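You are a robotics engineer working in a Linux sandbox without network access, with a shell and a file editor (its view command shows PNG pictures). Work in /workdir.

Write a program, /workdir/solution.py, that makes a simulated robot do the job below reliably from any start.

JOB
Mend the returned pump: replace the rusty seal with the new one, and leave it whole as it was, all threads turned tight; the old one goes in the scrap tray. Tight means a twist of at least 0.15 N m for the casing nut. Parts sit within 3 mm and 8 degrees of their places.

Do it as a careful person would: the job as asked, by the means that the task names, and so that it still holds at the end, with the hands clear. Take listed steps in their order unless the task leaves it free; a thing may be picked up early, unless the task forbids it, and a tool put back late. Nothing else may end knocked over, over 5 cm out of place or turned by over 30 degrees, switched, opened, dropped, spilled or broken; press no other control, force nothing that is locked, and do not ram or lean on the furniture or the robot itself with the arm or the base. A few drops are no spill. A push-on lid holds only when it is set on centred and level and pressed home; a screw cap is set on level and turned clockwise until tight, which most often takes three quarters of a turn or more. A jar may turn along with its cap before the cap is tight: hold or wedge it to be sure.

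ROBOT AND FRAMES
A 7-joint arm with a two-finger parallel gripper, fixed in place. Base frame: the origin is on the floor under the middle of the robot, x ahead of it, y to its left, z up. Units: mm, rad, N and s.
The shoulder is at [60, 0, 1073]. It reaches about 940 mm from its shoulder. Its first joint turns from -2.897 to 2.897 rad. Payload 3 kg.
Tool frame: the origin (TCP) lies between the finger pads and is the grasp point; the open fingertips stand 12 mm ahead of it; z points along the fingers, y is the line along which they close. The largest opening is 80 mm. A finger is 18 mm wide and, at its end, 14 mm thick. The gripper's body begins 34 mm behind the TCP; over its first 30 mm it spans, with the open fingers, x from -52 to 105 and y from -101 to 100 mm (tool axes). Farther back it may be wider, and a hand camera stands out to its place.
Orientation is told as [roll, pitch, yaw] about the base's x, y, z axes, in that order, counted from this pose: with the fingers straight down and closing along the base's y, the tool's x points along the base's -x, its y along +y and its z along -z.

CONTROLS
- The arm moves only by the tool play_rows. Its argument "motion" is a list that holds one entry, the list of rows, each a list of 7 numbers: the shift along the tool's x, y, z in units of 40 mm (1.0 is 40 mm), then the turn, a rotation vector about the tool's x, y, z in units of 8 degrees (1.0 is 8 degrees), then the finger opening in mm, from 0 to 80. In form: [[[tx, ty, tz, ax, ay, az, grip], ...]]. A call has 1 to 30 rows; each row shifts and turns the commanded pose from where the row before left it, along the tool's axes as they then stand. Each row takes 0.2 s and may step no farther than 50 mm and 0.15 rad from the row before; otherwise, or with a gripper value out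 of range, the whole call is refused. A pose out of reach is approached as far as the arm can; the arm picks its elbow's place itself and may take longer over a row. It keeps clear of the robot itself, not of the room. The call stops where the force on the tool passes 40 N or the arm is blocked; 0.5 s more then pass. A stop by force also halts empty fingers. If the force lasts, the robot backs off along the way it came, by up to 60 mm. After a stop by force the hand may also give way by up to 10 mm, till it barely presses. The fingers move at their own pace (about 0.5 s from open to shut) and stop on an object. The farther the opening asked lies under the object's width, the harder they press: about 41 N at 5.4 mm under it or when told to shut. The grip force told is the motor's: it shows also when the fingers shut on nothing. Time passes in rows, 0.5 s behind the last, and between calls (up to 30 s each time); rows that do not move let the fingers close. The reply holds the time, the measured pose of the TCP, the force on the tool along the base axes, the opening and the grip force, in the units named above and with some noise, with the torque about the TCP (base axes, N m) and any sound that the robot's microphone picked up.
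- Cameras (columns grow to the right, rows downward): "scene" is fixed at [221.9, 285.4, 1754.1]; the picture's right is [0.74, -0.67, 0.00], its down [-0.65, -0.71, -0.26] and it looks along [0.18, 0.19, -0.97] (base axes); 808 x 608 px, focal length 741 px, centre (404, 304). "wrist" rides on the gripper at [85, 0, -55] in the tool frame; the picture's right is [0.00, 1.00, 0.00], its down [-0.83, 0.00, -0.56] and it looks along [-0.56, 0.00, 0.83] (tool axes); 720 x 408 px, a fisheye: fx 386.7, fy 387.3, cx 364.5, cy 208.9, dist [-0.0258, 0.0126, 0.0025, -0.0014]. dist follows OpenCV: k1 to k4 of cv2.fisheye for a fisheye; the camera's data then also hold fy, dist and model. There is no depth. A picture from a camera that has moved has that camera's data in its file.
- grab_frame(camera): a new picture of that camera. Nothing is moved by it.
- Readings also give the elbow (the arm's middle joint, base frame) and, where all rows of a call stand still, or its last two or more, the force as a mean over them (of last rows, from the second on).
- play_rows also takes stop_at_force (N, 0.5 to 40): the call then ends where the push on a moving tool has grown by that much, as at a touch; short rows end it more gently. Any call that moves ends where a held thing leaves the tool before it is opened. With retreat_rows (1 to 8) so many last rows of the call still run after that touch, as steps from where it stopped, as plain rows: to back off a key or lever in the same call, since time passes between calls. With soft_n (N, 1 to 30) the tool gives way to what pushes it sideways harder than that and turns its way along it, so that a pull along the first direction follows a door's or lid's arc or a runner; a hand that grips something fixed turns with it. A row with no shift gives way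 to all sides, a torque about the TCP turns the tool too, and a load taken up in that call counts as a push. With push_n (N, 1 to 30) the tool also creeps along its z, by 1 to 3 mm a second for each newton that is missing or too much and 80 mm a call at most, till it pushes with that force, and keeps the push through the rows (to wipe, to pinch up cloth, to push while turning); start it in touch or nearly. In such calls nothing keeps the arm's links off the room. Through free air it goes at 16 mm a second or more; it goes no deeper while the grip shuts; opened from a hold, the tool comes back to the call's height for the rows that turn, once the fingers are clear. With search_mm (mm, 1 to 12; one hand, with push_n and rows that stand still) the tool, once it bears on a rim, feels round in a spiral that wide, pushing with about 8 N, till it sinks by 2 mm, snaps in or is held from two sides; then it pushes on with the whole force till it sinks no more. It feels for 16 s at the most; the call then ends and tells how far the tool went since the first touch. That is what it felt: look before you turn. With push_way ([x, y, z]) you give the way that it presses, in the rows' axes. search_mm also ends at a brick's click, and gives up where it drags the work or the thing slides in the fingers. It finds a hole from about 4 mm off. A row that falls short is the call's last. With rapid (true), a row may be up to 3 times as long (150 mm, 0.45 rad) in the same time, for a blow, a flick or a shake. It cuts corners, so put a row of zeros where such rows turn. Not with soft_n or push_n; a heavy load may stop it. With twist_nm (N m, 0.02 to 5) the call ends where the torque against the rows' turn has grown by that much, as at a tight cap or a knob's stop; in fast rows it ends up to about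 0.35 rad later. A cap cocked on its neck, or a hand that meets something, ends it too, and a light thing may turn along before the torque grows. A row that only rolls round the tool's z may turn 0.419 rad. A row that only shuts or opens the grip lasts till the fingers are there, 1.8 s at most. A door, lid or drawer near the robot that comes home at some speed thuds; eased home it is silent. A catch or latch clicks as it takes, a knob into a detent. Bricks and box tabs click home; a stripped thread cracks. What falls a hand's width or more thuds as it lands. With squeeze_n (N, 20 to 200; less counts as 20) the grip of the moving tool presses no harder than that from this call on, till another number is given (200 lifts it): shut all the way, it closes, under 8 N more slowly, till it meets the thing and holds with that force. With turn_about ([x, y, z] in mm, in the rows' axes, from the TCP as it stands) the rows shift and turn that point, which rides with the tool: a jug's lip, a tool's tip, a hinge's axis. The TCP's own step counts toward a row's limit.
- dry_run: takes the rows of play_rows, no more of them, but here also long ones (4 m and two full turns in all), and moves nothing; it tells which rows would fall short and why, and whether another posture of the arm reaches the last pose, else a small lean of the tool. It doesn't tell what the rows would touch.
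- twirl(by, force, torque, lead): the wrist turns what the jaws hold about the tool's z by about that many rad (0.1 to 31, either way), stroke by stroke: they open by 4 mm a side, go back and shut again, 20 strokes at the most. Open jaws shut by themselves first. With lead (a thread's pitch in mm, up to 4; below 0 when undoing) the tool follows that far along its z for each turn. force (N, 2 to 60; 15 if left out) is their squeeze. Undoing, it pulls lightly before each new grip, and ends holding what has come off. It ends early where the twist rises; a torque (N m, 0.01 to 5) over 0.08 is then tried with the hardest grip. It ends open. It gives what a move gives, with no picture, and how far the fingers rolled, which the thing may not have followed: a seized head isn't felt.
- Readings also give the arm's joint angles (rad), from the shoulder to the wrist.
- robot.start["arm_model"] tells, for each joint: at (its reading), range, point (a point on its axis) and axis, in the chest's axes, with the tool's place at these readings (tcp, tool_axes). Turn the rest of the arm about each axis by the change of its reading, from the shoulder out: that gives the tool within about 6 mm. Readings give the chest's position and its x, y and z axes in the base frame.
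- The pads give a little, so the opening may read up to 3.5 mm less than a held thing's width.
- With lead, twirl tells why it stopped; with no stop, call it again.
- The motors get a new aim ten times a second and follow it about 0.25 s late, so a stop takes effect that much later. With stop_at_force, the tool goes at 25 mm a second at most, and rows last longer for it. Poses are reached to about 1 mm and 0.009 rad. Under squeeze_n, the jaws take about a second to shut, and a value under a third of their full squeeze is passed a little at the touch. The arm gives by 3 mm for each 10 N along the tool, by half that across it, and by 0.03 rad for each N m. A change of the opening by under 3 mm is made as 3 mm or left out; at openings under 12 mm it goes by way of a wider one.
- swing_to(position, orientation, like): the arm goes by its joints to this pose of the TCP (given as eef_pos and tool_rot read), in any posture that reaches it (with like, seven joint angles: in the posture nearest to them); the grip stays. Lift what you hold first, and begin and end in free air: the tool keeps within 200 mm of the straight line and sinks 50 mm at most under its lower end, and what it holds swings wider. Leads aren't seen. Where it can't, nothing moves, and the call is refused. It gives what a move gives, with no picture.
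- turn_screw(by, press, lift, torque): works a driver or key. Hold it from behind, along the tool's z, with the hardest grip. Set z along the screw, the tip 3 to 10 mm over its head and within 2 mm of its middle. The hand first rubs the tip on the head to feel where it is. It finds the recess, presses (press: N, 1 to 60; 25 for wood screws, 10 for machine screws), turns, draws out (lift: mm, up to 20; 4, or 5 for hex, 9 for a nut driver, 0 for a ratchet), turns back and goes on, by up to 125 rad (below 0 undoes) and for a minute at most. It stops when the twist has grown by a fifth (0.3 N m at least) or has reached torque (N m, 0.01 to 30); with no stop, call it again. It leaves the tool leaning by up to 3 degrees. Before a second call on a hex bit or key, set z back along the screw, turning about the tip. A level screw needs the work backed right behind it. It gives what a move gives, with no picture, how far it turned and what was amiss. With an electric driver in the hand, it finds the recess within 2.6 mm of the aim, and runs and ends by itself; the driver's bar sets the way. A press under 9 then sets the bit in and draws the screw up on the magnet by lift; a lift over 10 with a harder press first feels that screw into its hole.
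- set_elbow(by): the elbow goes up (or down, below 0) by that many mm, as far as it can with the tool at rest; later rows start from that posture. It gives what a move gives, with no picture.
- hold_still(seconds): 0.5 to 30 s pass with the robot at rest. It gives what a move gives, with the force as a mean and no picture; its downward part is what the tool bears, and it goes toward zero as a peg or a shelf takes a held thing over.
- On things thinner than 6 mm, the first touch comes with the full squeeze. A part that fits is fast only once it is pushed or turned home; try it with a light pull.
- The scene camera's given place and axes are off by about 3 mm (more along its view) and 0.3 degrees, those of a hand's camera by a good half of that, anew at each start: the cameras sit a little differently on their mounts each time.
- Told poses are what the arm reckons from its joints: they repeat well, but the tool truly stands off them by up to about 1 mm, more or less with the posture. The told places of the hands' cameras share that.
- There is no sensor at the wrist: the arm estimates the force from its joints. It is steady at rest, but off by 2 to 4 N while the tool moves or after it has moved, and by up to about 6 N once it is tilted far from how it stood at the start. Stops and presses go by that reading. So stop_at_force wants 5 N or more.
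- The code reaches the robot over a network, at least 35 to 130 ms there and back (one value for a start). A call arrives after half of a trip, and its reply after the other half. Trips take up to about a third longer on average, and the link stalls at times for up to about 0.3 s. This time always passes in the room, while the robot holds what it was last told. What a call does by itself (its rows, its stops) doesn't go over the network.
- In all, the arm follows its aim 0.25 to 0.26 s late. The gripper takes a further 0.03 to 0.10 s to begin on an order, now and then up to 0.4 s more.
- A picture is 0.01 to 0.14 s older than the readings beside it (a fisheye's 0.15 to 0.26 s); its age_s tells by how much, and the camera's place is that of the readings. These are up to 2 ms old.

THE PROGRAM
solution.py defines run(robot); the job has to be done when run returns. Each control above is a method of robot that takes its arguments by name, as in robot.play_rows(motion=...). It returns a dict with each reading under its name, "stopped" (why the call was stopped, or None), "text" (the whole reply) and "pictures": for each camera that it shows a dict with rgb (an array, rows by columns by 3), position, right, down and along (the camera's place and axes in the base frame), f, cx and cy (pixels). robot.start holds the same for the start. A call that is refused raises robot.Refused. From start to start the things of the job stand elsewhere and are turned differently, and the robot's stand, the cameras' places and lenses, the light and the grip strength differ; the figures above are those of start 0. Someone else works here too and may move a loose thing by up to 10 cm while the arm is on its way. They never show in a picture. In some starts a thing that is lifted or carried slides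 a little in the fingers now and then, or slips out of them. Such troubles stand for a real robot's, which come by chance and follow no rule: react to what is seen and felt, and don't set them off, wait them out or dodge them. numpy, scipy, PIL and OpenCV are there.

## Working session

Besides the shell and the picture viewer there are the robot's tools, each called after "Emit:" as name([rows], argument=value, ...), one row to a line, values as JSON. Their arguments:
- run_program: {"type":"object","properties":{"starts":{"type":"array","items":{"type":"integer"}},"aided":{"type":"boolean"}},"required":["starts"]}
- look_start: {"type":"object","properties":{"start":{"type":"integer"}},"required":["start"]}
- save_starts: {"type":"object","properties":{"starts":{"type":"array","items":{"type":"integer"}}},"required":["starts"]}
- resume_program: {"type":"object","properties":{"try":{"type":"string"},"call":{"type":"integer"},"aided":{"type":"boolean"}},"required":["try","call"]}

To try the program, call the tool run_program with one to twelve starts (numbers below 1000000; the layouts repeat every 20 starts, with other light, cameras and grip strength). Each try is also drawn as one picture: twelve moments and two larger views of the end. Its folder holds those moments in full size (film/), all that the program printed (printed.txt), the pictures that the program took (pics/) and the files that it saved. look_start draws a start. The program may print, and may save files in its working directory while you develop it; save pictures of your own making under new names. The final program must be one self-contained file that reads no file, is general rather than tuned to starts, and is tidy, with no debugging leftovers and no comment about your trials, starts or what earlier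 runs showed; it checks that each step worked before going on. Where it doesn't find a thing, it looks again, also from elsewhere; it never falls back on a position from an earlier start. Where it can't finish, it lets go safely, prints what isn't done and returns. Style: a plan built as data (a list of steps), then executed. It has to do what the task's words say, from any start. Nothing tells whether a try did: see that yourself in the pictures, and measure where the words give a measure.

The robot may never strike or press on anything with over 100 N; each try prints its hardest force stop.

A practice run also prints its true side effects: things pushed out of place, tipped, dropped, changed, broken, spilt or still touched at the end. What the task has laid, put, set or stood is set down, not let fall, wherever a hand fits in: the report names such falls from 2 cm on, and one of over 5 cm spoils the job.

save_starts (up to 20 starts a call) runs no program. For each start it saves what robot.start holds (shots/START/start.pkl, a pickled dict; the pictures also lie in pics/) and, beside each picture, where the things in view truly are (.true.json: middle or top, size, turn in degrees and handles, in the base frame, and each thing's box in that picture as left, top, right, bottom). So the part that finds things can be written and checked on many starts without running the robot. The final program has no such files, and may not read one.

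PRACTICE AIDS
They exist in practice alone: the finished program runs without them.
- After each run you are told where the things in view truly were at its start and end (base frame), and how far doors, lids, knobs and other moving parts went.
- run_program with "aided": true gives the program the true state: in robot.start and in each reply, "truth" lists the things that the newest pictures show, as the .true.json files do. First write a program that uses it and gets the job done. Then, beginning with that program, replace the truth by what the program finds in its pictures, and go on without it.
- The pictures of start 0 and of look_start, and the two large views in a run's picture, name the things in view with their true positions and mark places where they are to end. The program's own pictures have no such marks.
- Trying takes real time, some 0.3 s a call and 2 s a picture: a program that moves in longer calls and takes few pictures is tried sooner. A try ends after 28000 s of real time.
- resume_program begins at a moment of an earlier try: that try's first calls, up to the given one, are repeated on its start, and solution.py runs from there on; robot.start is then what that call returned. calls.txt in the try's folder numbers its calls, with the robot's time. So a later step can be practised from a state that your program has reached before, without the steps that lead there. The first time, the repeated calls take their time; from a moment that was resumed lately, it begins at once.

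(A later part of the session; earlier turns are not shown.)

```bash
            return min((Pose(pose.p, spin(bearing(way)) @ pose.R) @ held.inverse() for way in STUD_WAYS),
                       key=lambda hand: abs(nearest_angle(hand_yaw(hand) - yaw, 0.0)))
        frame = swing_between(upright @ held.axis, pose.axis) @ upright
        return Pose(pose.p - frame @ held.p, frame)

    def line_up(self, part, yaw, entry):
        """Bring the held part over its seat and measure both; returns the hand's pose at the seat."""
        arm = self.arm
        above = self.hand_for(part.seat(self.pump), yaw)
        arm.travel(Pose(at_height(above.p, self.cruise), above.R), self.cruise)
        arm.reach(at_least(above.shifted((entry + 25) * UP), self.level + STUD_TIP + 30))
        shot = arm.look()
        self.measure_held(shot)
        if part.kind is not COVER:
            self.measure_pump(shot)
        seat = part.seat(self.pump)
        if part.kind is NUT:
            stud = seat.shifted(-NUT.seat * UP)
            stud, _ = best_placed([shot], STUD, stud, slid_about(stud, X, Y, 2.5, 0.25))
            stud, met = fit([shot], STUD, stud, (1, 1, 0, 0, 0, 0), reaches=(2, 1.5, 1.5))
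            seat = stud.shifted(NUT.seat * UP) if met > 0.4 else seat
        return self.hand_for(seat, yaw)

    def thread(self, hand, entry):
        """Feel the held part onto the tip of its shaft or studs, which it meets entry mm over the hand's goal."""
        self.come_down(hand, (entry + 16, entry + 8))
        for offset in PROBES:
            self.come_down(hand.shifted(offset), (entry + 3,))
            if self.push_to(hand.p[2] + entry - 5.0, 10.0) < 2.0:
                return
            self.arm.nudge(-3.5, step=4.0)
        raise Trouble(f"the {self.held.name} does not go on")

    def push_to(self, z, force):
        """Push down until the hand is at this height or bears this force; returns what is left to go."""
        arm, idle = self.arm, self.arm.lifting_force
        arm.nudge(arm.pose.p[2] - z, step=1.3, stop_at_force=force)
        for _ in range(12):
            left, spare = arm.pose.p[2] - z, force - (arm.lifting_force - idle)
            if left < 0.6 or spare < 3:
                break
            arm.nudge(min(left + 0.5, GIVE * spare), step=1.5)
        left = arm.pose.p[2] - z
        arm.nudge(arm.aim.p[2] - arm.pose.p[2], step=3.0)
        return left

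    def press_home(self, part, force):
        """Press on a fitted part with the fingertips; tells by how much it stands too high."""
        arm = self.arm
        top = part.seat(self.pump).p + (part.kind.height + FINGERTIP) * UP
        hand = hand_pose(top, self.stud_yaw(np.pi))
        arm.travel(at_least(hand, self.level + SHAFT_TIP + 28), self.cruise)
        arm.jaws(13.0 if part.kind is not CLIP else 4.0)
        self.come_down(hand, (8,))
        return self.push_to(top[2] - 1.5, force) - 1.5

    def fit_on_shaft(self, part):
        kind = part.kind
        force = 16.0 if kind is IMPELLER else 30.0
        if self.fetch(part):
            entry = SHAFT_TIP - kind.seat
            hand = self.line_up(part, self.stud_yaw(np.pi), entry)
            self.thread(hand, entry)
            self.push_to(max(hand.p[2], self.level + STUD_TIP - 42), force)
            self.release("pump")
        if self.press_home(part, force) > 1.4:
            raise Trouble(f"the {part.name} is not home")
        self.arm.rise(self.cruise)

    def fit_cover(self, part):
        yaw = self.stud_yaw(0.0)
        if part.place == "bench":
            self.look_at_pump(yaw)
        if self.fetch(part):
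            entry = STUD_TIP - COVER.seat - 38
            hand = self.line_up(part, yaw, entry)
            self.thread(hand, entry)
            if self.push_to(hand.p[2] - 1.0, 18.0) > 2.5:
                raise Trouble("the cover does not go down over the studs")
            self.release("pump")
        self.check_seated(part, self.look_at_pump(yaw))

    def check_seated(self, part, shot):
        height = self.height_on_pump(part, shot)
        if height is None or height > 1.6:
            raise Trouble(f"the {part.name} does not sit on its seat")

    def wind_wrist(self, angle):
        self.arm.play(self.arm.roll(angle - self.arm.wrist, self.arm.opening))

    def stroke(self, point, angle):
        """Centre the open hand on a nut, turn the nut once, let go and turn back."""
        arm, opening = self.arm, opening_for(NUT.width)
        rows = (arm.rows_to(hand_pose(point, hand_yaw(arm.aim))) + arm.still(SHUT) + arm.roll(angle, SHUT)
                + arm.still(opening) + arm.roll(-angle, opening))
        if not arm.play(rows):
            raise Trouble("the hand was stopped while it turned a nut")

    def comes_free(self):
        """Pull lightly at the gripped nut, and leave it lifted if it follows."""
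        before = self.arm.pose.p[2]
        self.arm.nudge(-3.0, step=3.5)
        if self.arm.pose.p[2] - before > 1.7:
            return True
        self.arm.nudge(3.0, step=3.5)
        return False

    def straddle(self, part, wrist):
        """Bring the open fingers down around a nut with the wrist wound; returns the nut's height over its seat."""
        arm = self.arm
        height = self.height_on_pump(part, self.look_at_pump(bearing(self.pump.p - SHOULDER) - wrist))
        if height is None:
            raise Trouble(f"the {part.name} is not on its stud")
        grip = part.seat(self.pump).p + (NUT.grip + height) * UP
        arm.jaws(opening_for(NUT.width))
        arm.reach(hand_pose(at_height(grip, self.cruise), hand_yaw(arm.aim)))
        self.wind_wrist(wrist)
        self.come_down(hand_pose(grip, hand_yaw(arm.aim)), (22, 8, 0))
        return max(height, 0.0)

    def unscrew(self, part):
        arm, opening = self.arm, opening_for(NUT.width)
        height = self.straddle(part, WRIST_HIGH)
        seat, rise = part.seat(self.pump), PITCH * STROKE / (2 * np.pi)
        while height + rise < THREAD:
            self.stroke(seat.p + (NUT.grip + height + rise / 2) * UP, -STROKE)
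            height += rise
        for _ in range(8):
            arm.go(hand_pose(seat.p + (NUT.grip + THREAD) * UP, hand_yaw(arm.aim)))
            arm.jaws(SHUT)
            arm.play(arm.roll(-STROKE, SHUT))
            held = arm.pose.inverse() @ seat.shifted(THREAD * UP)
            if self.comes_free():
                self.take(part, arm.pose @ held, NUT.width)
                arm.go(arm.aim.shifted(16 * UP), step=4.0)
                return
            arm.play(arm.still(opening) + arm.roll(STROKE, opening))
        raise Trouble(f"the {part.name} does not come off")

    def screw_on(self, part):
        arm = self.arm
        if self.fetch(part):
            entry = STUD_TIP - NUT.seat
            hand = self.line_up(part, bearing(self.pump.p - SHOULDER) - WRIST_LOW, entry)
            self.thread(hand, entry)
            self.push_to(hand.p[2] + THREAD - 1.0, 7.0)
            self.release("pump")
            self.wind_wrist(WRIST_LOW)
            grip, height = at_height(arm.aim.p, self.level + NUT.seat + NUT.grip), THREAD
        else:
            height = self.straddle(part, WRIST_LOW)
            grip = part.seat(self.pump).p + NUT.grip * UP
        while height > -0.5:
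            height -= PITCH * STROKE / (2 * np.pi)
            self.stroke(grip + max(height, 0.0) * UP, STROKE)
        if all(arm.call("twirl", by=4.0, lead=PITCH, force=30, torque=TIGHT) for _ in range(2)):
            raise Trouble(f"the {part.name} does not get tight")
        self.check_seated(part, self.look_at_pump(bearing(self.pump.p - SHOULDER) - WRIST_LOW))

    def recover(self):
        """After a mishap, note what the hand has lost, get it into free air and lay aside what it holds."""
        arm = self.arm
        if self.held is not None and arm.least_width is None:
            part, self.held = self.held, None
            part.place, part.pose = "lost", arm.pose @ part.pose
        if self.held is None and arm.opening < arm.width:
            arm.jaws(opening_for(arm.width))
        arm.rise(self.cruise)
        if self.held is not None:
            self.park()

    def withdraw(self):
        self.arm.rise(OVERLOOK)


def at_least(pose, z):
    return Pose(at_height(pose.p, max(pose.p[2], z)), pose.R)
EOF
python3 - <<'EOF'
from ed import *
sub('c','''

@dataclass
class Part''','''PUMP_BULK = [Drum(36.0, 5, 136), *at_studs([Drum(9.0, 83, 150)])]


@dataclass
class Part''')
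between('g','PLAN = [','def carry_out','''PLAN = [
    ("survey",),
    *(("take_off", part) for part in (*NUTS, "cover", "clip", "impeller")),
    ("scrap", "rusty seal"),
    *(("fit_on_shaft", part) for part in ("new seal", "impeller", "clip")),
    ("fit_cover", "cover"),
    *(("screw_on", nut) for nut in NUTS),
    ("withdraw",),
]
ATTEMPTS = 6


''')
sub('e','''    def jaws(self, opening):
        self.least_width = None
        self.play(self.still(opening))
''','''    def jaws(self, opening):
        self.least_width = None
        if opening != self.opening:
            self.play(self.still(opening))
''')
sub('wrap.py',"for _n in ('examine', 'measure_held', 'take', 'release', 'press_home', 'line_up'): _trace(_n)","for _n in ('examine', 'identify', 'measure_held', 'take', 'release', 'press_home', 'line_up', 'height_on_pump'): _trace(_n)")
sub('wrap.py',"        try: return f(self, *a, **k)\n","        res = None\n        try:\n            res = f(self, *a, **k); return res\n")
sub('wrap.py',"""_log(f" <{name} {part.name}""","""_log(f" <{name}{'=%.2f' % res if isinstance(res, (float, bool, np.bool_)) else ''} {part.name}""")
sub('wrap.py',"np.degrees(min(part.pose.tilt,np.pi-part.pose.tilt))","np.degrees(np.pi-part.pose.tilt if part.place=='hand' else part.pose.tilt)")
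sub('wrap.py',"r['stopped'][:70]","r['stopped'][:70 if 'limit' not in r['stopped'] else 300]")
EOF
sed -n '/^STUD = /,/^class Part/p' src/c_models.py; cd ..; python3 dev/build.py
```

```text
      8 heard: pop']
      5 heard: snap']
 <examine nut 3 bench [522.24,432.73,740.2] tilt0.0 | casing nut:[238,425,747]/y-83/t0 casing nut:[331,533,747]/y80/t0 casing nut:[522,433,747]/y137/t0 returned pump:[382,396,818]/y-44/t0
 <examine cover bench [566.72,222.08,740.34] tilt0.0 | casing cover:[575,230,772]/y-45/t0 returned pump:[417,431,818]/y-45/t0
STUD = [Drum(3.0, 137, STUD_TIP - 0.8, NOT_GREEN, NOT_GREEN, blunt=True)]
BODY = [Drum(37.0, 10, 90), Drum(30.1, 90, 93.3, METAL), hole(26.9, 93.6, METAL),
        Drum(4.8, 90, SHAFT_TIP - 2, None, ANY), *at_studs([Drum(2.9, 85, 137, None, ANY), *STUD])]
PUMP_BULK = [Drum(36.0, 5, 136), *at_studs([Drum(9.0, 83, 150)])]


@dataclass
class Part:
1511 lines
```

```bash
cd /workdir && ls dev dev/src runs | head -80 && wc -l dev/src/*.py && cat dev/src/a_head.py dev/src/b_vision.py
```

```text
dev:
build.py
e1.py
e10.py
e11.py
e12.py
e13.py
e14.py
e15.py
e16.py
e17.py
e2.py
e3.py
e4.py
e5.py
e6.py
e7.py
e8.py
e9.py
ed.py
lg.sh
lib.py
mont.py
o.png
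sh.sh
src
src_024
t1.py
t10.py
t11.py
t12.py
t2.py
t3.py
t4.py
t5.py
t6.py
t7.py
t8.py
t9.py
util.py
wrap.py
x1.py

dev/src:
a_head.py
b_vision.py
c_models.py
d_map.py
e_arm.py
f_job.py
g_plan.py

runs:
002_start0
003_start19
004_start19
005_start19
006_start19
007_start19
008_start19
009_start19
010_start19
011_start19
012_start19
013_start19
014_start19
015_start19
016_start19
017_start19
018_start19
019_start0
019_start15
019_start2
019_start6
020_start0
020_start15
020_start19
020_start6
021_start15
021_start17
  101 dev/src/a_head.py
  281 dev/src/b_vision.py
  133 dev/src/c_models.py
  152 dev/src/d_map.py
  127 dev/src/e_arm.py
  594 dev/src/f_job.py
   38 dev/src/g_plan.py
 1426 total
"""Replace the rusty shaft seal of the returned pump and close the pump up again.

The pump, the parts and the tray are found by colour and then measured by fitting
their outlines to pictures from the hand's camera. Lengths are in mm, angles in rad.
"""
from copy import copy
from dataclasses import dataclass, field, replace
from functools import cached_property
from itertools import combinations, product

import cv2
import numpy as np
from scipy import ndimage
from scipy.spatial.transform import Rotation

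X, Y, UP = np.eye(3)
FINGERS_DOWN = np.diag([-1.0, 1.0, -1.0])
BENCH = 740.0
SHOULDER = np.array([60.0, 0.0, 1073.0])


class Trouble(Exception):
    """A step did not work out."""


class Dropped(Trouble):
    """The part in the hand has left the fingers."""


# ----------------------------------------------------------------- geometry

def turn(vector):
    return Rotation.from_rotvec(vector).as_matrix()


def turn_of(matrix):
    return Rotation.from_matrix(matrix).as_rotvec()


def spin(yaw):
    return turn(UP * yaw)


def heading(yaw):
    return np.array([np.cos(yaw), np.sin(yaw), 0.0])


def bearing(vector):
    return float(np.arctan2(vector[1], vector[0]))


def nearest_angle(angle, near, period=2 * np.pi):
    return angle + period * round((near - angle) / period)


def at_height(point, z):
    return np.array([point[0], point[1], z], float)


def apart(a, b):
    """The level distance between two points."""
    return float(np.hypot(a[0] - b[0], a[1] - b[1]))


def swing_between(a, b):
    """The shortest turn that takes the unit vector a to the unit vector b."""
    axis = np.cross(a, b)
    sine = np.linalg.norm(axis)
    if sine < 1e-9:
        return np.eye(3) if a @ b > 0 else turn([np.pi, 0.0, 0.0])
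    return turn(axis / sine * np.arctan2(sine, a @ b))


@dataclass
class Pose:
    p: np.ndarray
    R: np.ndarray = field(default_factory=lambda: np.eye(3))

    def __matmul__(self, other):
        return Pose(self.p + self.R @ other.p, self.R @ other.R)

    def inverse(self):
        return Pose(-self.R.T @ self.p, self.R.T)

    def carry(self, points):
        return np.asarray(points, float) @ self.R.T + self.p

    def shifted(self, by):
        return Pose(self.p + by, self.R)

    @property
    def axis(self):
        return self.R[:, 2]

    @property
    def yaw(self):
        return bearing(self.R[:, 0])

    @property
    def tilt(self):
        return float(np.arccos(np.clip(self.axis[2], -1.0, 1.0)))

# ------------------------------------------------------------------ cameras

class Shot:
    """A picture and the camera that took it; mount corrects the camera's told place."""

    def __init__(self, picture, mount=np.zeros(6), hand=None, opening=80.0):
        self.picture, self.hand, self.opening = picture, hand, opening
        self.in_front, self.blur = [], 0.7
        self.rgb = cv2.GaussianBlur(np.asarray(picture["rgb"], np.float32), (0, 0), self.blur)
        self.focal = np.array([picture["f"], picture.get("fy", picture["f"])])
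        self.centre = np.array([picture["cx"], picture["cy"]])
        self.bend = picture["dist"] if picture.get("model") == "fisheye" else None
        self.remount(mount)

    def remount(self, mount):
        axes = np.array([self.picture[name] for name in ("right", "down", "along")], float)
        self.origin = np.asarray(self.picture["position"], float) + mount[:3] @ axes
        self.axes = turn(mount[3:]) @ axes

    def softened(self, blur):
        """The same picture with broad edges, for a coarse search."""
        soft = copy(self)
        soft.rgb, soft.blur = cv2.GaussianBlur(self.rgb, (0, 0), blur), blur
        return soft

    def bent(self, angle):
        return angle * np.polyval([*self.bend[::-1], 1.0], angle ** 2)

    def project(self, points):
        seen = (np.asarray(points, float) - self.origin) @ self.axes.T
        if self.bend is None:
            scale = 1.0 / np.maximum(seen[..., 2], 1e-3)
        else:
            off_axis = np.hypot(seen[..., 0], seen[..., 1]) + 1e-9
            scale = self.bent(np.minimum(np.arctan2(off_axis, seen[..., 2]), 1.5)) / off_axis
        return seen[..., :2] * scale[..., None] * self.focal + self.centre

    def on_level(self, pixel, z):
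        """The point at height z that shows at this pixel."""
        flat = (np.asarray(pixel, float) - self.centre) / self.focal
        depth = 1.0
        if self.bend is not None:
            radius = angle = np.linalg.norm(flat) + 1e-9
            for _ in range(8):
                angle += radius - self.bent(angle)
            depth = radius / np.tan(angle)
        ray = np.array([*flat, depth]) @ self.axes
        return self.origin + ray * (z - self.origin[2]) / min(ray[2], -1e-3)

    def colours(self, pixels):
        pixels = pixels.astype(np.float32)
        return cv2.remap(self.rgb, pixels[..., 0], pixels[..., 1], cv2.INTER_LINEAR,
                         borderMode=cv2.BORDER_REPLICATE)

    def gains(self, pixels):
        """How much more an edge counts at these pixels for lying in the shade."""
        return np.clip(100.0 / (self.colours(pixels).mean(axis=-1) + 20.0), 1.0, 2.0)

    def shows(self, points, margin=3):
        """Which points lie inside the picture and not behind a finger or a model in front."""
        pixels = self.project(points)
        size = np.array(self.rgb.shape[1::-1])
        shown = np.all((pixels > margin) & (pixels < size - 1 - margin), axis=-1)
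        if self.hand is not None:
            into_hand = self.hand.inverse()
            eye, ends = into_hand.carry(self.origin), into_hand.carry(points)
            half = self.opening / 2
            for side in (1.0, -1.0):
                flip = np.array([1.0, side, 1.0])
                shown &= ~crosses_box(eye * flip, ends * flip, (-10, half - 1, -9), (10, half + 15, 13))
                shown &= ~crosses_box(eye * flip, ends * flip, (-11, half + 5, -40), (11, half + 30, -4))
        for model, pose in self.in_front:
            shown &= ~hidden(model, pose.inverse().carry(self.origin), pose.inverse().carry(points))
        return shown

    @cached_property
    def masks(self):
        """Where the picture shows each colour, judged against the green of the bench."""
        rgb = cv2.GaussianBlur(self.rgb, (0, 0), 0.8) + 6.0
        red, blue, light = np.log(rgb[..., 0] / rgb[..., 1]), np.log(rgb[..., 2] / rgb[..., 1]), rgb.mean(axis=2)
        green = (red < 0) & (blue < 0.1) & (red + blue < -0.15) & (light > 45)
        if green.sum() < 100:
            raise Trouble("the picture does not show the bench")
        red, blue = red - np.median(red[green]), blue - np.median(blue[green])
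        light = light / np.median(light[green])
        grey = (red > 0.05) & (red < 0.5) & (blue > 0.0) & (blue < 0.45) & (red + blue > 0.22)
        glaring = (rgb[..., 0] > 240) & (rgb[..., 1] - rgb[..., 2] > 45)
        bench = (abs(red) < 0.13) & (abs(blue) < 0.11) & (light > 0.5) & (light < 1.7)
        return {"bench": bench,
                "other": ~bench,
                "red": (red > 0.6) & (blue > -0.12),
                "brass": (red > 0.12) & (blue < -0.14) | glaring,
                "blue": (blue > 0.35) & (red < 0.0),
                "grey": grey,
                "white": grey & (light > 1.15)}

    def blobs(self, colour, z, least, most):
        """Middles, at height z, of the patches of a colour whose area in mm^2 lies in a range.
        Drawings, which have paper around them, are left out."""
        mask = ndimage.binary_fill_holes(ndimage.binary_opening(self.masks[colour]))
        _, _, stats, middles = cv2.connectedComponentsWithStats(mask.astype(np.uint8))
        found = []
        for stat, middle in zip(stats[1:], middles[1:]):
            point = self.on_level(middle, z)
            size = np.linalg.norm(point - self.origin) / self.focal[0]
            if least < stat[cv2.CC_STAT_AREA] * size ** 2 < most and self.shows(point):
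                low, high = np.maximum(middle - 50 / size, 0).astype(int), (middle + 50 / size).astype(int) + 1
                if self.masks["white"][low[1]:high[1], low[0]:high[0]].mean() < 0.4:
                    found.append(point)
        return found

    def sample(self, mask, points):
        pixels = self.project(points).astype(np.float32)
        return cv2.remap(mask.astype(np.uint8), pixels[..., 0], pixels[..., 1], cv2.INTER_NEAREST) > 0


def crosses_box(eye, ends, low, high):
    way = ends - eye + 1e-9
    first, second = (np.array(low) - eye) / way, (np.array(high) - eye) / way
    enter, leave = np.minimum(first, second).max(axis=-1), np.maximum(first, second).min(axis=-1)
    return (enter < leave) & (enter < 1) & (leave > 0)


# ----------------------------------------------------------- outline fitting

ANY = (0.0, 0.0, 0.0)
MOUNT_PLAY = (2.0, 2.0, 2.0, 0.004, 0.004, 0.004)


@dataclass(frozen=True)
class Drum:
    """An upright cylinder of a model. Its top rim, sides and bottom rim each show as a
    step in a mix of red, green and blue (inside minus outside), as any step, or not at all.
    Of a blunt rim only the far half shows."""
    radius: float
    foot: float
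    top: float
    rim: tuple = None
    sides: tuple = None
    base: tuple = None
    x: float = 0.0
    y: float = 0.0
    blunt: bool = False


def outline(model, eye):
    """The edges of a model that show from eye: points, tangents, outward ways and colour mixes."""
    edges = []
    for drum in model:
        middle = np.array([drum.x, drum.y, 0.0])
        angles = np.linspace(0, 2 * np.pi, int(np.clip(5 * drum.radius, 20, 100)), endpoint=False)
        out = np.stack([np.cos(angles), np.sin(angles), 0 * angles], axis=1)
        far = out @ (eye - middle) < drum.radius
        for z, mix, ways in ((drum.top, drum.rim, out[far] if drum.blunt and eye[2] > drum.top else out),
                             (drum.foot, drum.base, out)):
            if mix is not None:
                edges.append((middle + drum.radius * ways + z * UP, np.cross(UP, ways), ways, mix))
        if drum.sides is not None and apart(eye, middle) > drum.radius:
            heights = np.arange(drum.foot + 0.7, drum.top - 0.3, 1.3)[:, None]
            for side in (1, -1):
                way = heading(bearing(eye - middle) + side * np.arccos(drum.radius / apart(eye, middle)))
                edges.append((middle + drum.radius * way + heights * UP, UP, way, drum.sides))
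    points, tangents, outs, mixes = (
        np.concatenate([np.broadcast_to(edge[k], edge[0].shape) for edge in edges]) for k in range(4))
    shown = ~hidden(model, eye, points)
    return points[shown], tangents[shown], outs[shown], mixes[shown]


def hidden(model, eye, points):
    """Which points a drum of the model hides from eye."""
    way = eye - points + 1e-9
    level = np.sum(way[:, :2] ** 2, axis=1)
    behind = np.zeros(len(points), bool)
    for drum in model:
        if drum.top - drum.foot < 0.5:
            continue
        offset = points[:, :2] - (drum.x, drum.y)
        nearest = -np.sum(offset * way[:, :2], axis=1) / level
        square = nearest ** 2 - (np.sum(offset ** 2, axis=1) - (drum.radius - 0.1) ** 2) / level
        half = np.sqrt(np.maximum(square, 0.0))
        first, second = (drum.foot + 0.1 - points[:, 2]) / way[:, 2], (drum.top - 0.1 - points[:, 2]) / way[:, 2]
        enter = np.maximum.reduce([nearest - half, np.minimum(first, second), 0 * half])
        behind |= enter < np.minimum(nearest + half, np.maximum(first, second))
    return behind


class Outline:
    """A model's edges as they fall in one picture."""

    def __init__(self, shot, model, pose):
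        edges = outline(model, pose.inverse().carry(shot.origin))
        shown = shot.shows(pose.carry(edges[0]))
        self.shot = shot
        self.points, tangents, outs, self.mixes = (column[shown] for column in edges)
        self.pixels = self.pixels_at(pose)
        along = shot.project(pose.carry(self.points + 0.1 * tangents)) - self.pixels
        outward = shot.project(pose.carry(self.points + 0.1 * outs)) - self.pixels
        normals = along[:, ::-1] * (1, -1) / (np.linalg.norm(along, axis=1, keepdims=True) + 1e-12)
        self.normals = normals * np.sign(np.sum(normals * outward, axis=1, keepdims=True))
        self.gains = shot.gains(self.pixels[:, None]) if len(self.points) else 1.0

    def pixels_at(self, pose):
        return self.shot.project(pose.carry(self.points))

    def steps(self, pixels):
        """How well the picture shows each edge at these pixels (edges by places by 2)."""
        half = self.shot.blur * self.normals[:, None]
        step = self.shot.colours(pixels - half) - self.shot.colours(pixels + half)
        mixed = np.maximum(np.einsum("nkc,nc->nk", step, self.mixes), 0.0)
        return self.gains * np.where(self.mixes.any(axis=1)[:, None], mixed, 0.6 * np.linalg.norm(step, axis=2))

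    def seek(self, reach):
        """For each edge, how far out it truly lies, in pixels, and a weight for that finding."""
        offsets = np.arange(-reach - 1, reach + 1.01, 0.5)
        steps = self.steps(self.pixels[:, None] + offsets[:, None] * self.normals[:, None])
        peaks = (steps[:, 1:-1] >= steps[:, :-2]) & (steps[:, 1:-1] > steps[:, 2:])
        liking = peaks * steps[:, 1:-1] * np.exp(-0.5 * (offsets[1:-1] / reach) ** 2)
        rows, best = np.arange(len(steps)), liking.argmax(axis=1) + 1
        before, peak, after = (steps[rows, best + k] for k in (-1, 0, 1))
        fine = 0.25 * (after - before) / np.maximum(2 * peak - before - after, 1e-6)
        weights = peaks.any(axis=1) * peak ** 2 / (peak ** 2 + 7.0 ** 2)
        return offsets[best] + np.clip(fine, -0.25, 0.25), weights


def best_placed(shots, model, pose, others):
    """Of some poses close to pose, the one whose outline the pictures support best, and that support."""
    places, frames = np.array([other.p for other in others]), np.array([other.R for other in others])
    support = np.zeros(len(others))
    for shot in shots:
        line = Outline(shot, model, pose)
        if len(line.points):
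            steps = line.steps(shot.project(np.einsum("kij,nj->nki", frames, line.points) + places))
            support += np.sum(steps / (steps + 12.0) - 0.3, axis=0)
    return others[int(support.argmax())], float(support.max())


def slid_about(pose, first, second, reach, step):
    """Poses on a grid around pose, spanned by two unit vectors."""
    offsets = np.arange(-reach, reach + step / 2, step)
    return [pose.shifted(a * first + b * second) for a in offsets for b in offsets if np.hypot(a, b) <= reach]


def fit(shots, model, pose, play, axes=np.eye(3), mount=None, reaches=(4, 3, 2, 1.5, 1.5, 1.5)):
    """Refine pose until the model's outline lies on the edges of the pictures.

    play gives the likely error of three shifts and three turns along axes (0 holds one fixed).
    A given mount is refined in place as well. Returns the pose and the share of edges met.
    """
    play = np.array([*play, *(MOUNT_PLAY if mount is not None else ())], float)
    free = np.flatnonzero(play)
    first_mount = None if mount is None else mount.copy()

    def posed(amounts):
        change = np.zeros(len(play))
        change[free] = amounts * play[free]
        if mount is not None:
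            mount[:] = first_mount + change[6:]
            for shot in shots:
                shot.remount(mount)
        return Pose(pose.p + axes @ change[:3], turn(axes @ change[3:6]) @ pose.R)

    amounts, met = np.zeros(len(free)), 0.0
    for reach in reaches:
        lines = [line for line in (Outline(shot, model, posed(amounts)) for shot in shots) if len(line.points)]
        if sum(len(line.points) for line in lines) < 15:
            return posed(0 * amounts), 0.0
        misses, weights = (np.concatenate(column) for column in zip(*(line.seek(reach) for line in lines)))
        slopes = []
        for nudge in np.eye(len(free)):
            nudged = posed(amounts + 1e-3 * nudge)
            slopes.append(np.concatenate(
                [np.sum((line.pixels_at(nudged) - line.pixels) * line.normals, axis=1) / 1e-3 for line in lines]))
        slopes, step = np.array(slopes).T, np.zeros(len(free))
        for tolerance in (reach, reach / 2, reach / 3):
            trust = weights / (1 + ((misses - slopes @ step) / tolerance) ** 2)
            step = np.linalg.solve(slopes.T @ (trust[:, None] * slopes) + np.eye(len(free)),
                                   slopes.T @ (trust * misses) - amounts)
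        amounts = amounts + step
        met = float(np.mean(weights * (np.abs(misses - slopes @ step) < 1.0)))
    return posed(amounts), met
```

```bash
cd /workdir && cat dev/src/c_models.py dev/src/d_map.py
```

```text
# ------------------------------------------------------------------- models

BRASS, BLUE, METAL, LIGHT = (0.7, 0.0, -0.7), (-0.4, -0.4, 0.8), (1.0, -0.7, 0.2), (0.35, 0.35, 0.35)
NOT_GREEN = (0.9, -1.1, 0.2)
STUD_CIRCLE, STUD_TIP, SHAFT_TIP = 48.0, 151.0, 124.0
STUD_WAYS = [heading(k * 2 * np.pi / 3) for k in range(3)]
PLATE_SIZE, PLATE_TOP = (124.0, 124.0), 6.0
UPRIGHT, LYING, UPSIDE_DOWN = (0.0, 0.0), (np.pi / 2, np.pi / 3), (np.pi, 0.0)


def hole(radius, z, mix, **place):
    return Drum(radius, z, z, tuple(-value for value in mix), **place)


def raised(model, z, x=0.0, y=0.0):
    return [replace(drum, foot=drum.foot + z, top=drum.top + z, x=drum.x + x, y=drum.y + y) for drum in model]


def at_studs(model, z=0.0):
    return [drum for way in STUD_WAYS for drum in raised(model, z, *(STUD_CIRCLE * way[:2]))]


@dataclass(frozen=True)
class Kind:
    """A sort of part. Heights count from its foot."""
    model: list
    colours: tuple          # the masks in which it is spotted
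    area: tuple             # the least and most that it covers there, in mm^2
    seat: float             # the height of its foot over the bench when it is fitted
    holds: tuple            # heights and widths at which the pads can take it, the usual one first
    steady: float           # the tilt from which it still falls back on its foot
    rests: tuple = (UPRIGHT, LYING, UPSIDE_DOWN)

    @cached_property
    def points(self):
        return np.array([(drum.x, drum.y, z) + drum.radius * heading(angle) for drum in self.model
                         for z in (drum.foot, drum.top) for angle in np.arange(24) * np.pi / 12])

    @property
    def height(self):
        return self.points[:, 2].max()

    @property
    def radius(self):
        return np.linalg.norm(self.points[:, :2], axis=1).max()

    @property
    def grip(self):
        return self.holds[0][0] + PAD

    @property
    def width(self):
        return self.holds[0][1]

    def resting(self, frame, spot):
        """The pose, turned as frame is, with the middle over a spot and the lowest point level with it."""
        middle = frame[:, 2] * self.height / 2
        return Pose(spot - at_height(middle, (self.points @ frame[2]).min()), frame)


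def seal(top):
    return [Drum(12.3, 0, 4, None, ANY, ANY), Drum(11.0, 4, 10.5), Drum(12.5, 10.5, 14, top, top, top),
            hole(5.2, 14, top), hole(5.2, 0, ANY)]


PAD = 8.0
NUT = Kind([Drum(7.0, 0, 3.5, None, None, ANY), Drum(11.1, 3.5, 13.8, BRASS, BRASS, BRASS),
            hole(3.6, 13.8, BRASS), hole(3.6, 0, BRASS)],
           ("brass",), (100, 800), seat=136, holds=((6, 22), (9, 22)), steady=0.45)
COVER = Kind([Drum(34.0, 0, 45.6, ANY, ANY, ANY), Drum(12.8, 46, 64.2, METAL), hole(9.0, 64.2, METAL),
              hole(31.0, 0, ANY), *at_studs([Drum(9.0, 38, 46, ANY, ANY, ANY), hole(4.0, 46, LIGHT)])],
             ("other", "grey"), (300, 12000), seat=90, holds=((53, 26), (57, 26), (26, 68), (18, 68)), steady=0.45,
             rests=(UPRIGHT, LYING, UPSIDE_DOWN, (2.43, np.pi / 3), *product((2.68,), (-0.7, 0.0, 0.7))))
CLIP = Kind([Drum(8.9, 0, 11.3, ANY, ANY, ANY, blunt=True), hole(5.0, 0, LIGHT)],
            ("grey", "other"), (100, 700), seat=116, holds=((5.5, 18),), steady=0.6)
IMPELLER = Kind([Drum(27.9, 3.8, 4.8, BRASS, None, BRASS), Drum(21.0, 0, 8.3, ANY, None, ANY),
                 Drum(8.2, 8.3, 10.6, ANY), hole(5.4, 10.6, LIGHT), hole(5.4, 0, LIGHT)],
                ("brass",), (400, 3400), seat=105, holds=((5.5, 56),), steady=1.33)
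OLD_SEAL = Kind(seal(ANY), ("other", "grey"), (150, 1000), seat=91, holds=((10.5, 25), (7, 25)), steady=0.7)
NEW_SEAL = Kind(seal(BLUE), ("blue", "other"), (40, 1000), seat=91, holds=((5.5, 25), (7, 25)), steady=0.7)
STUD = [Drum(3.0, 137, STUD_TIP - 0.8, NOT_GREEN, NOT_GREEN, blunt=True)]
BODY = [Drum(37.0, 10, 90), Drum(30.1, 90, 93.3, METAL), hole(26.9, 93.6, METAL),
        Drum(4.8, 90, SHAFT_TIP - 2, None, ANY), *at_studs([Drum(2.9, 85, 137, None, ANY), *STUD])]
PUMP_BULK = [Drum(36.0, 5, 136), *at_studs([Drum(9.0, 83, 150)])]


@dataclass
class Part:
    """A part and what is known of it. place is pump, hand, bench, tray or lost.
    In the hand its pose counts from the hand's."""
    name: str
    kind: Kind
    place: str = "pump"
    stud: int = None
    pose: Pose = None

    @property
    def middle(self):
        return self.pose.carry(self.kind.height / 2 * UP)

    def seat(self, pump):
        beside = 0.0 if self.stud is None else STUD_CIRCLE * STUD_WAYS[self.stud]
        return pump @ Pose(beside + self.kind.seat * UP)


def pumps_in(shot):
    """Poses at which three brass patches stand as the casing nuts do, the best first."""
    nuts = shot.blobs("brass", BENCH + NUT.seat + 10, *NUT.area)
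    found = []
    for three in combinations(nuts, 3):
        miss = max(abs(apart(a, b) - STUD_CIRCLE * np.sqrt(3)) for a, b in combinations(three, 2))
        middle = np.mean(three, axis=0)
        around = np.array([[at_height(middle, BENCH) + 125 * heading(angle) for angle in np.arange(0, 6.2, 0.2)]])
        if miss < 12 and 250 < apart(middle, SHOULDER) < 850 and shot.sample(shot.masks["bench"], around).mean() > 0.3:
            yaw = np.angle(sum(np.exp(3j * bearing(nut - middle)) for nut in three)) / 3
            found.append((miss, Pose(at_height(middle, BENCH), spin(yaw))))
    return [pose for _, pose in sorted(found, key=lambda entry: entry[0])]


TRAY_SIZE, TRAY_FLOOR, TRAY_RIM = (130.0, 100.0), 4.0, 28.0


def tray_in(shot):
    """The pose of the red tray, if the picture shows the whole of it."""
    contours, _ = cv2.findContours(shot.masks["red"].astype(np.uint8), cv2.RETR_EXTERNAL, cv2.CHAIN_APPROX_NONE)
    for contour in sorted(contours, key=cv2.contourArea, reverse=True)[:3]:
        rim = np.array([shot.on_level(pixel, BENCH + 0.7 * TRAY_RIM)[:2] for pixel in cv2.convexHull(contour)[:, 0]])
        middle, sides, degrees = cv2.minAreaRect(rim.astype(np.float32))
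        if np.all(np.abs(np.sort(sides)[::-1] - TRAY_SIZE - 5) < 20):
            return Pose(at_height(middle, BENCH), spin(np.radians(degrees + 90 * (sides[0] < sides[1]))))
    return None


# ---------------------------------------------------------- room for the hand

WRIST_MIDDLE, WRIST_EASY = -0.8, 2.4
YAWS = np.arange(24) * np.pi / 12


def hand_pose(point, yaw, tilt=0.0):
    """The hand with its fingers down; a positive tilt raises the camera's side."""
    return Pose(np.asarray(point, float), spin(yaw) @ FINGERS_DOWN @ turn(tilt * Y))


def hand_yaw(pose):
    return bearing(pose.R[:, 1]) - np.pi / 2


def wrist_strain(point, yaw):
    """How far the last joint stands from the middle of its range with the hand at this yaw."""
    return abs(nearest_angle(bearing(point - SHOULDER) - yaw - WRIST_MIDDLE, 0.0))


def within_reach(hand):
    wrist = hand.p - 210 * hand.axis
    return (np.linalg.norm(wrist - SHOULDER) < 755 and apart(wrist, SHOULDER) > 230
            and hand.axis @ heading(bearing(hand.p - SHOULDER)) > -0.6
            and wrist_strain(hand.p, hand_yaw(hand)) < WRIST_EASY)


def viewing(point, yaw, height):
    """A hand pose at a height from which the camera looks at a point as steeply as the arm's reach allows."""
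    for pull_in, tilt in product(np.arange(0, 400, 25), (0.55, 0.35, 0.15, 0.0)):
        frame = hand_pose(point, yaw, tilt).R
        eye, sight = frame @ (85.0, 0.0, -55.0), frame @ (-0.56, 0.0, 0.83)
        inward = heading(bearing(point - SHOULDER)) * np.sign(500 - apart(point, SHOULDER))
        hand = Pose(point + pull_in * inward - eye + sight * (height + eye[2] - point[2]) / sight[2], frame)
        if within_reach(hand):
            return hand
    raise Trouble("the arm cannot look at that place")


def box_points(x, y, z):
    return list(product(*(np.linspace(low, high, int((high - low) / 12) + 2) for low, high in (x, y)), z))


HAND_BODY = np.array(box_points((-17, 17), (-101, 101), (-34,)) + box_points((-31, 31), (-103, 103), (-50, -100))
                     + box_points((-52, -29), (-45, 45), (-44, -82)) + box_points((30, 105), (-25, 25), (-48, -82))
                     + box_points((-50, 95), (-50, 50), (-105, -170)))
FINGER = np.array(box_points((-9, 9), (0, 14), (12,)) + box_points((-11, 11), (0, 28), (-12,)))


def opening_for(width):
    return min(width + 12.0, 80.0)


def hand_points(opening):
    finger = FINGER + opening / 2 * Y
    return np.concatenate([HAND_BODY, finger, finger * (1, -1, 1)])


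def hand_floor(hand):
    """The highest floor that the hand stays clear of."""
    return min(hand.carry(HAND_BODY)[:, 2].min() - 4.0, hand.carry(FINGER)[:, 2].min() - 1.4)


def fouls(hand, opening, points):
    """Whether the open hand would touch any of these points on its way down."""
    x, y, z = np.concatenate([hand.shifted(lift * UP).inverse().carry(points) for lift in range(0, 50, 10)]).T
    return bool(np.any((z < -31) & (abs(x) < 35) | (abs(x) < 12) & (abs(y) > opening / 2 - 2) & (z < 14)))


def landing(kind, held):
    """How to put down a held part so that it comes to rest upright, or else on its side.

    Returns a cost, the hand's pose at yaw 0 over a floor at the origin, and how far the part then has to fall.
    """
    options = []
    for tilt in np.arange(-14, 28) * 0.05:
        hand = hand_pose(np.zeros(3), 0.0, tilt)
        pose = hand @ held
        rest = hand.shifted(kind.resting(pose.R, np.zeros(3)).p - pose.p)
        fall = max(-hand_floor(rest), 0.0)
        cost = 15 * pose.tilt if pose.tilt < kind.steady else 80 + 80 * abs(pose.tilt - np.pi / 2)
        options.append((cost + 2.5 * fall, rest.shifted(fall * UP), fall))
    return min(options, key=lambda option: option[0])


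class BenchMap:
    """Where the bench around the pump is bare, on a grid."""
    CELL, SPAN, LAYER = 4.0, 480.0, 8.0

    def __init__(self, middle):
        offsets = np.arange(-self.SPAN, self.SPAN, self.CELL)
        self.points = at_height(middle, BENCH) + np.stack(
            [*np.meshgrid(offsets, offsets, indexing="ij"), np.zeros((len(offsets),) * 2)], axis=-1)
        self.bare = self.distances(middle) < 105

    def add(self, shot):
        count, labels, stats, _ = cv2.connectedComponentsWithStats(shot.masks["bench"].astype(np.uint8))
        wide = (stats[:, cv2.CC_STAT_AREA] > 0.03 * labels.size) & (np.arange(count) > 0)
        self.bare |= shot.sample(wide[labels], self.points) & shot.shows(self.points)

    def cells(self, points):
        index = np.rint((np.asarray(points)[..., :2] - self.points[0, 0, :2]) / self.CELL).astype(int)
        return tuple(np.moveaxis(np.clip(index, 0, len(self.bare) - 1), -1, 0))

    def distances(self, point):
        return np.linalg.norm(self.points[..., :2] - point[:2], axis=-1)

    def inside(self, pose, size):
        return over(pose, size, self.points)


def over(pose, size, points):
    """Which points lie over a rectangle of this size."""
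    return np.all(np.abs(pose.inverse().carry(points)[..., :2]) < np.array(size) / 2, axis=-1)


class Room:
    """The heights of what stands on the bench, and the room that this leaves.
    Whatever is neither bare bench nor known is taken to rise steeply from its edge."""

    def __init__(self, bench, pump, tray, parts):
        self.bench = bench
        patches, _ = ndimage.label(~ndimage.binary_closing(bench.bare, iterations=2))
        foreign = (patches > 0) & (np.bincount(patches.ravel())[patches] * bench.CELL ** 2 > 1200)
        self.from_edge = ndimage.distance_transform_edt(~foreign) * bench.CELL
        heights = 12.0 * foreign + 2.0 * bench.CELL * ndimage.distance_transform_edt(foreign)
        from_pump = bench.distances(pump.p)
        terminal_box = pump @ Pose(-46.0 * X)
        raised_areas = [(bench.inside(pump, PLATE_SIZE), PLATE_TOP), (from_pump < 50, 24.0), (from_pump < 41, 155.0),
                        (bench.inside(terminal_box, (22, 46)), 72.0),
                        *((bench.distances(pump.carry(STUD_CIRCLE * way)) < 12, 155.0) for way in STUD_WAYS)]
        if tray is not None:
            walls = bench.inside(tray, TRAY_SIZE) & ~bench.inside(tray, np.subtract(TRAY_SIZE, 12))
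            raised_areas.append((walls, TRAY_RIM))
        for part in parts:
            points = part.pose.carry(part.kind.points)
            extent = np.linalg.norm((points - part.middle)[:, :2], axis=1).max()
            raised_areas.append((bench.distances(part.middle) < extent + 1, points[:, 2].max() - BENCH + 1))
        for area, height in raised_areas:
            heights[area] = np.maximum(heights[area], height)
        self.gaps = np.stack([ndimage.distance_transform_edt(heights <= level) * bench.CELL - bench.CELL / 2
                              for level in np.arange(0.0, 280.0, bench.LAYER)])

    def gap(self, points):
        """The level distance from points to the nearest thing that reaches up to them."""
        layers = np.clip((points[..., 2] - BENCH - 2) // self.bench.LAYER, 0, len(self.gaps) - 1).astype(int)
        return self.gaps[(layers, *self.bench.cells(points))]

    def gap_of_hand(self, hand, opening):
        return float(self.gap(hand.carry(hand_points(opening))).min()) if within_reach(hand) else -1.0
```

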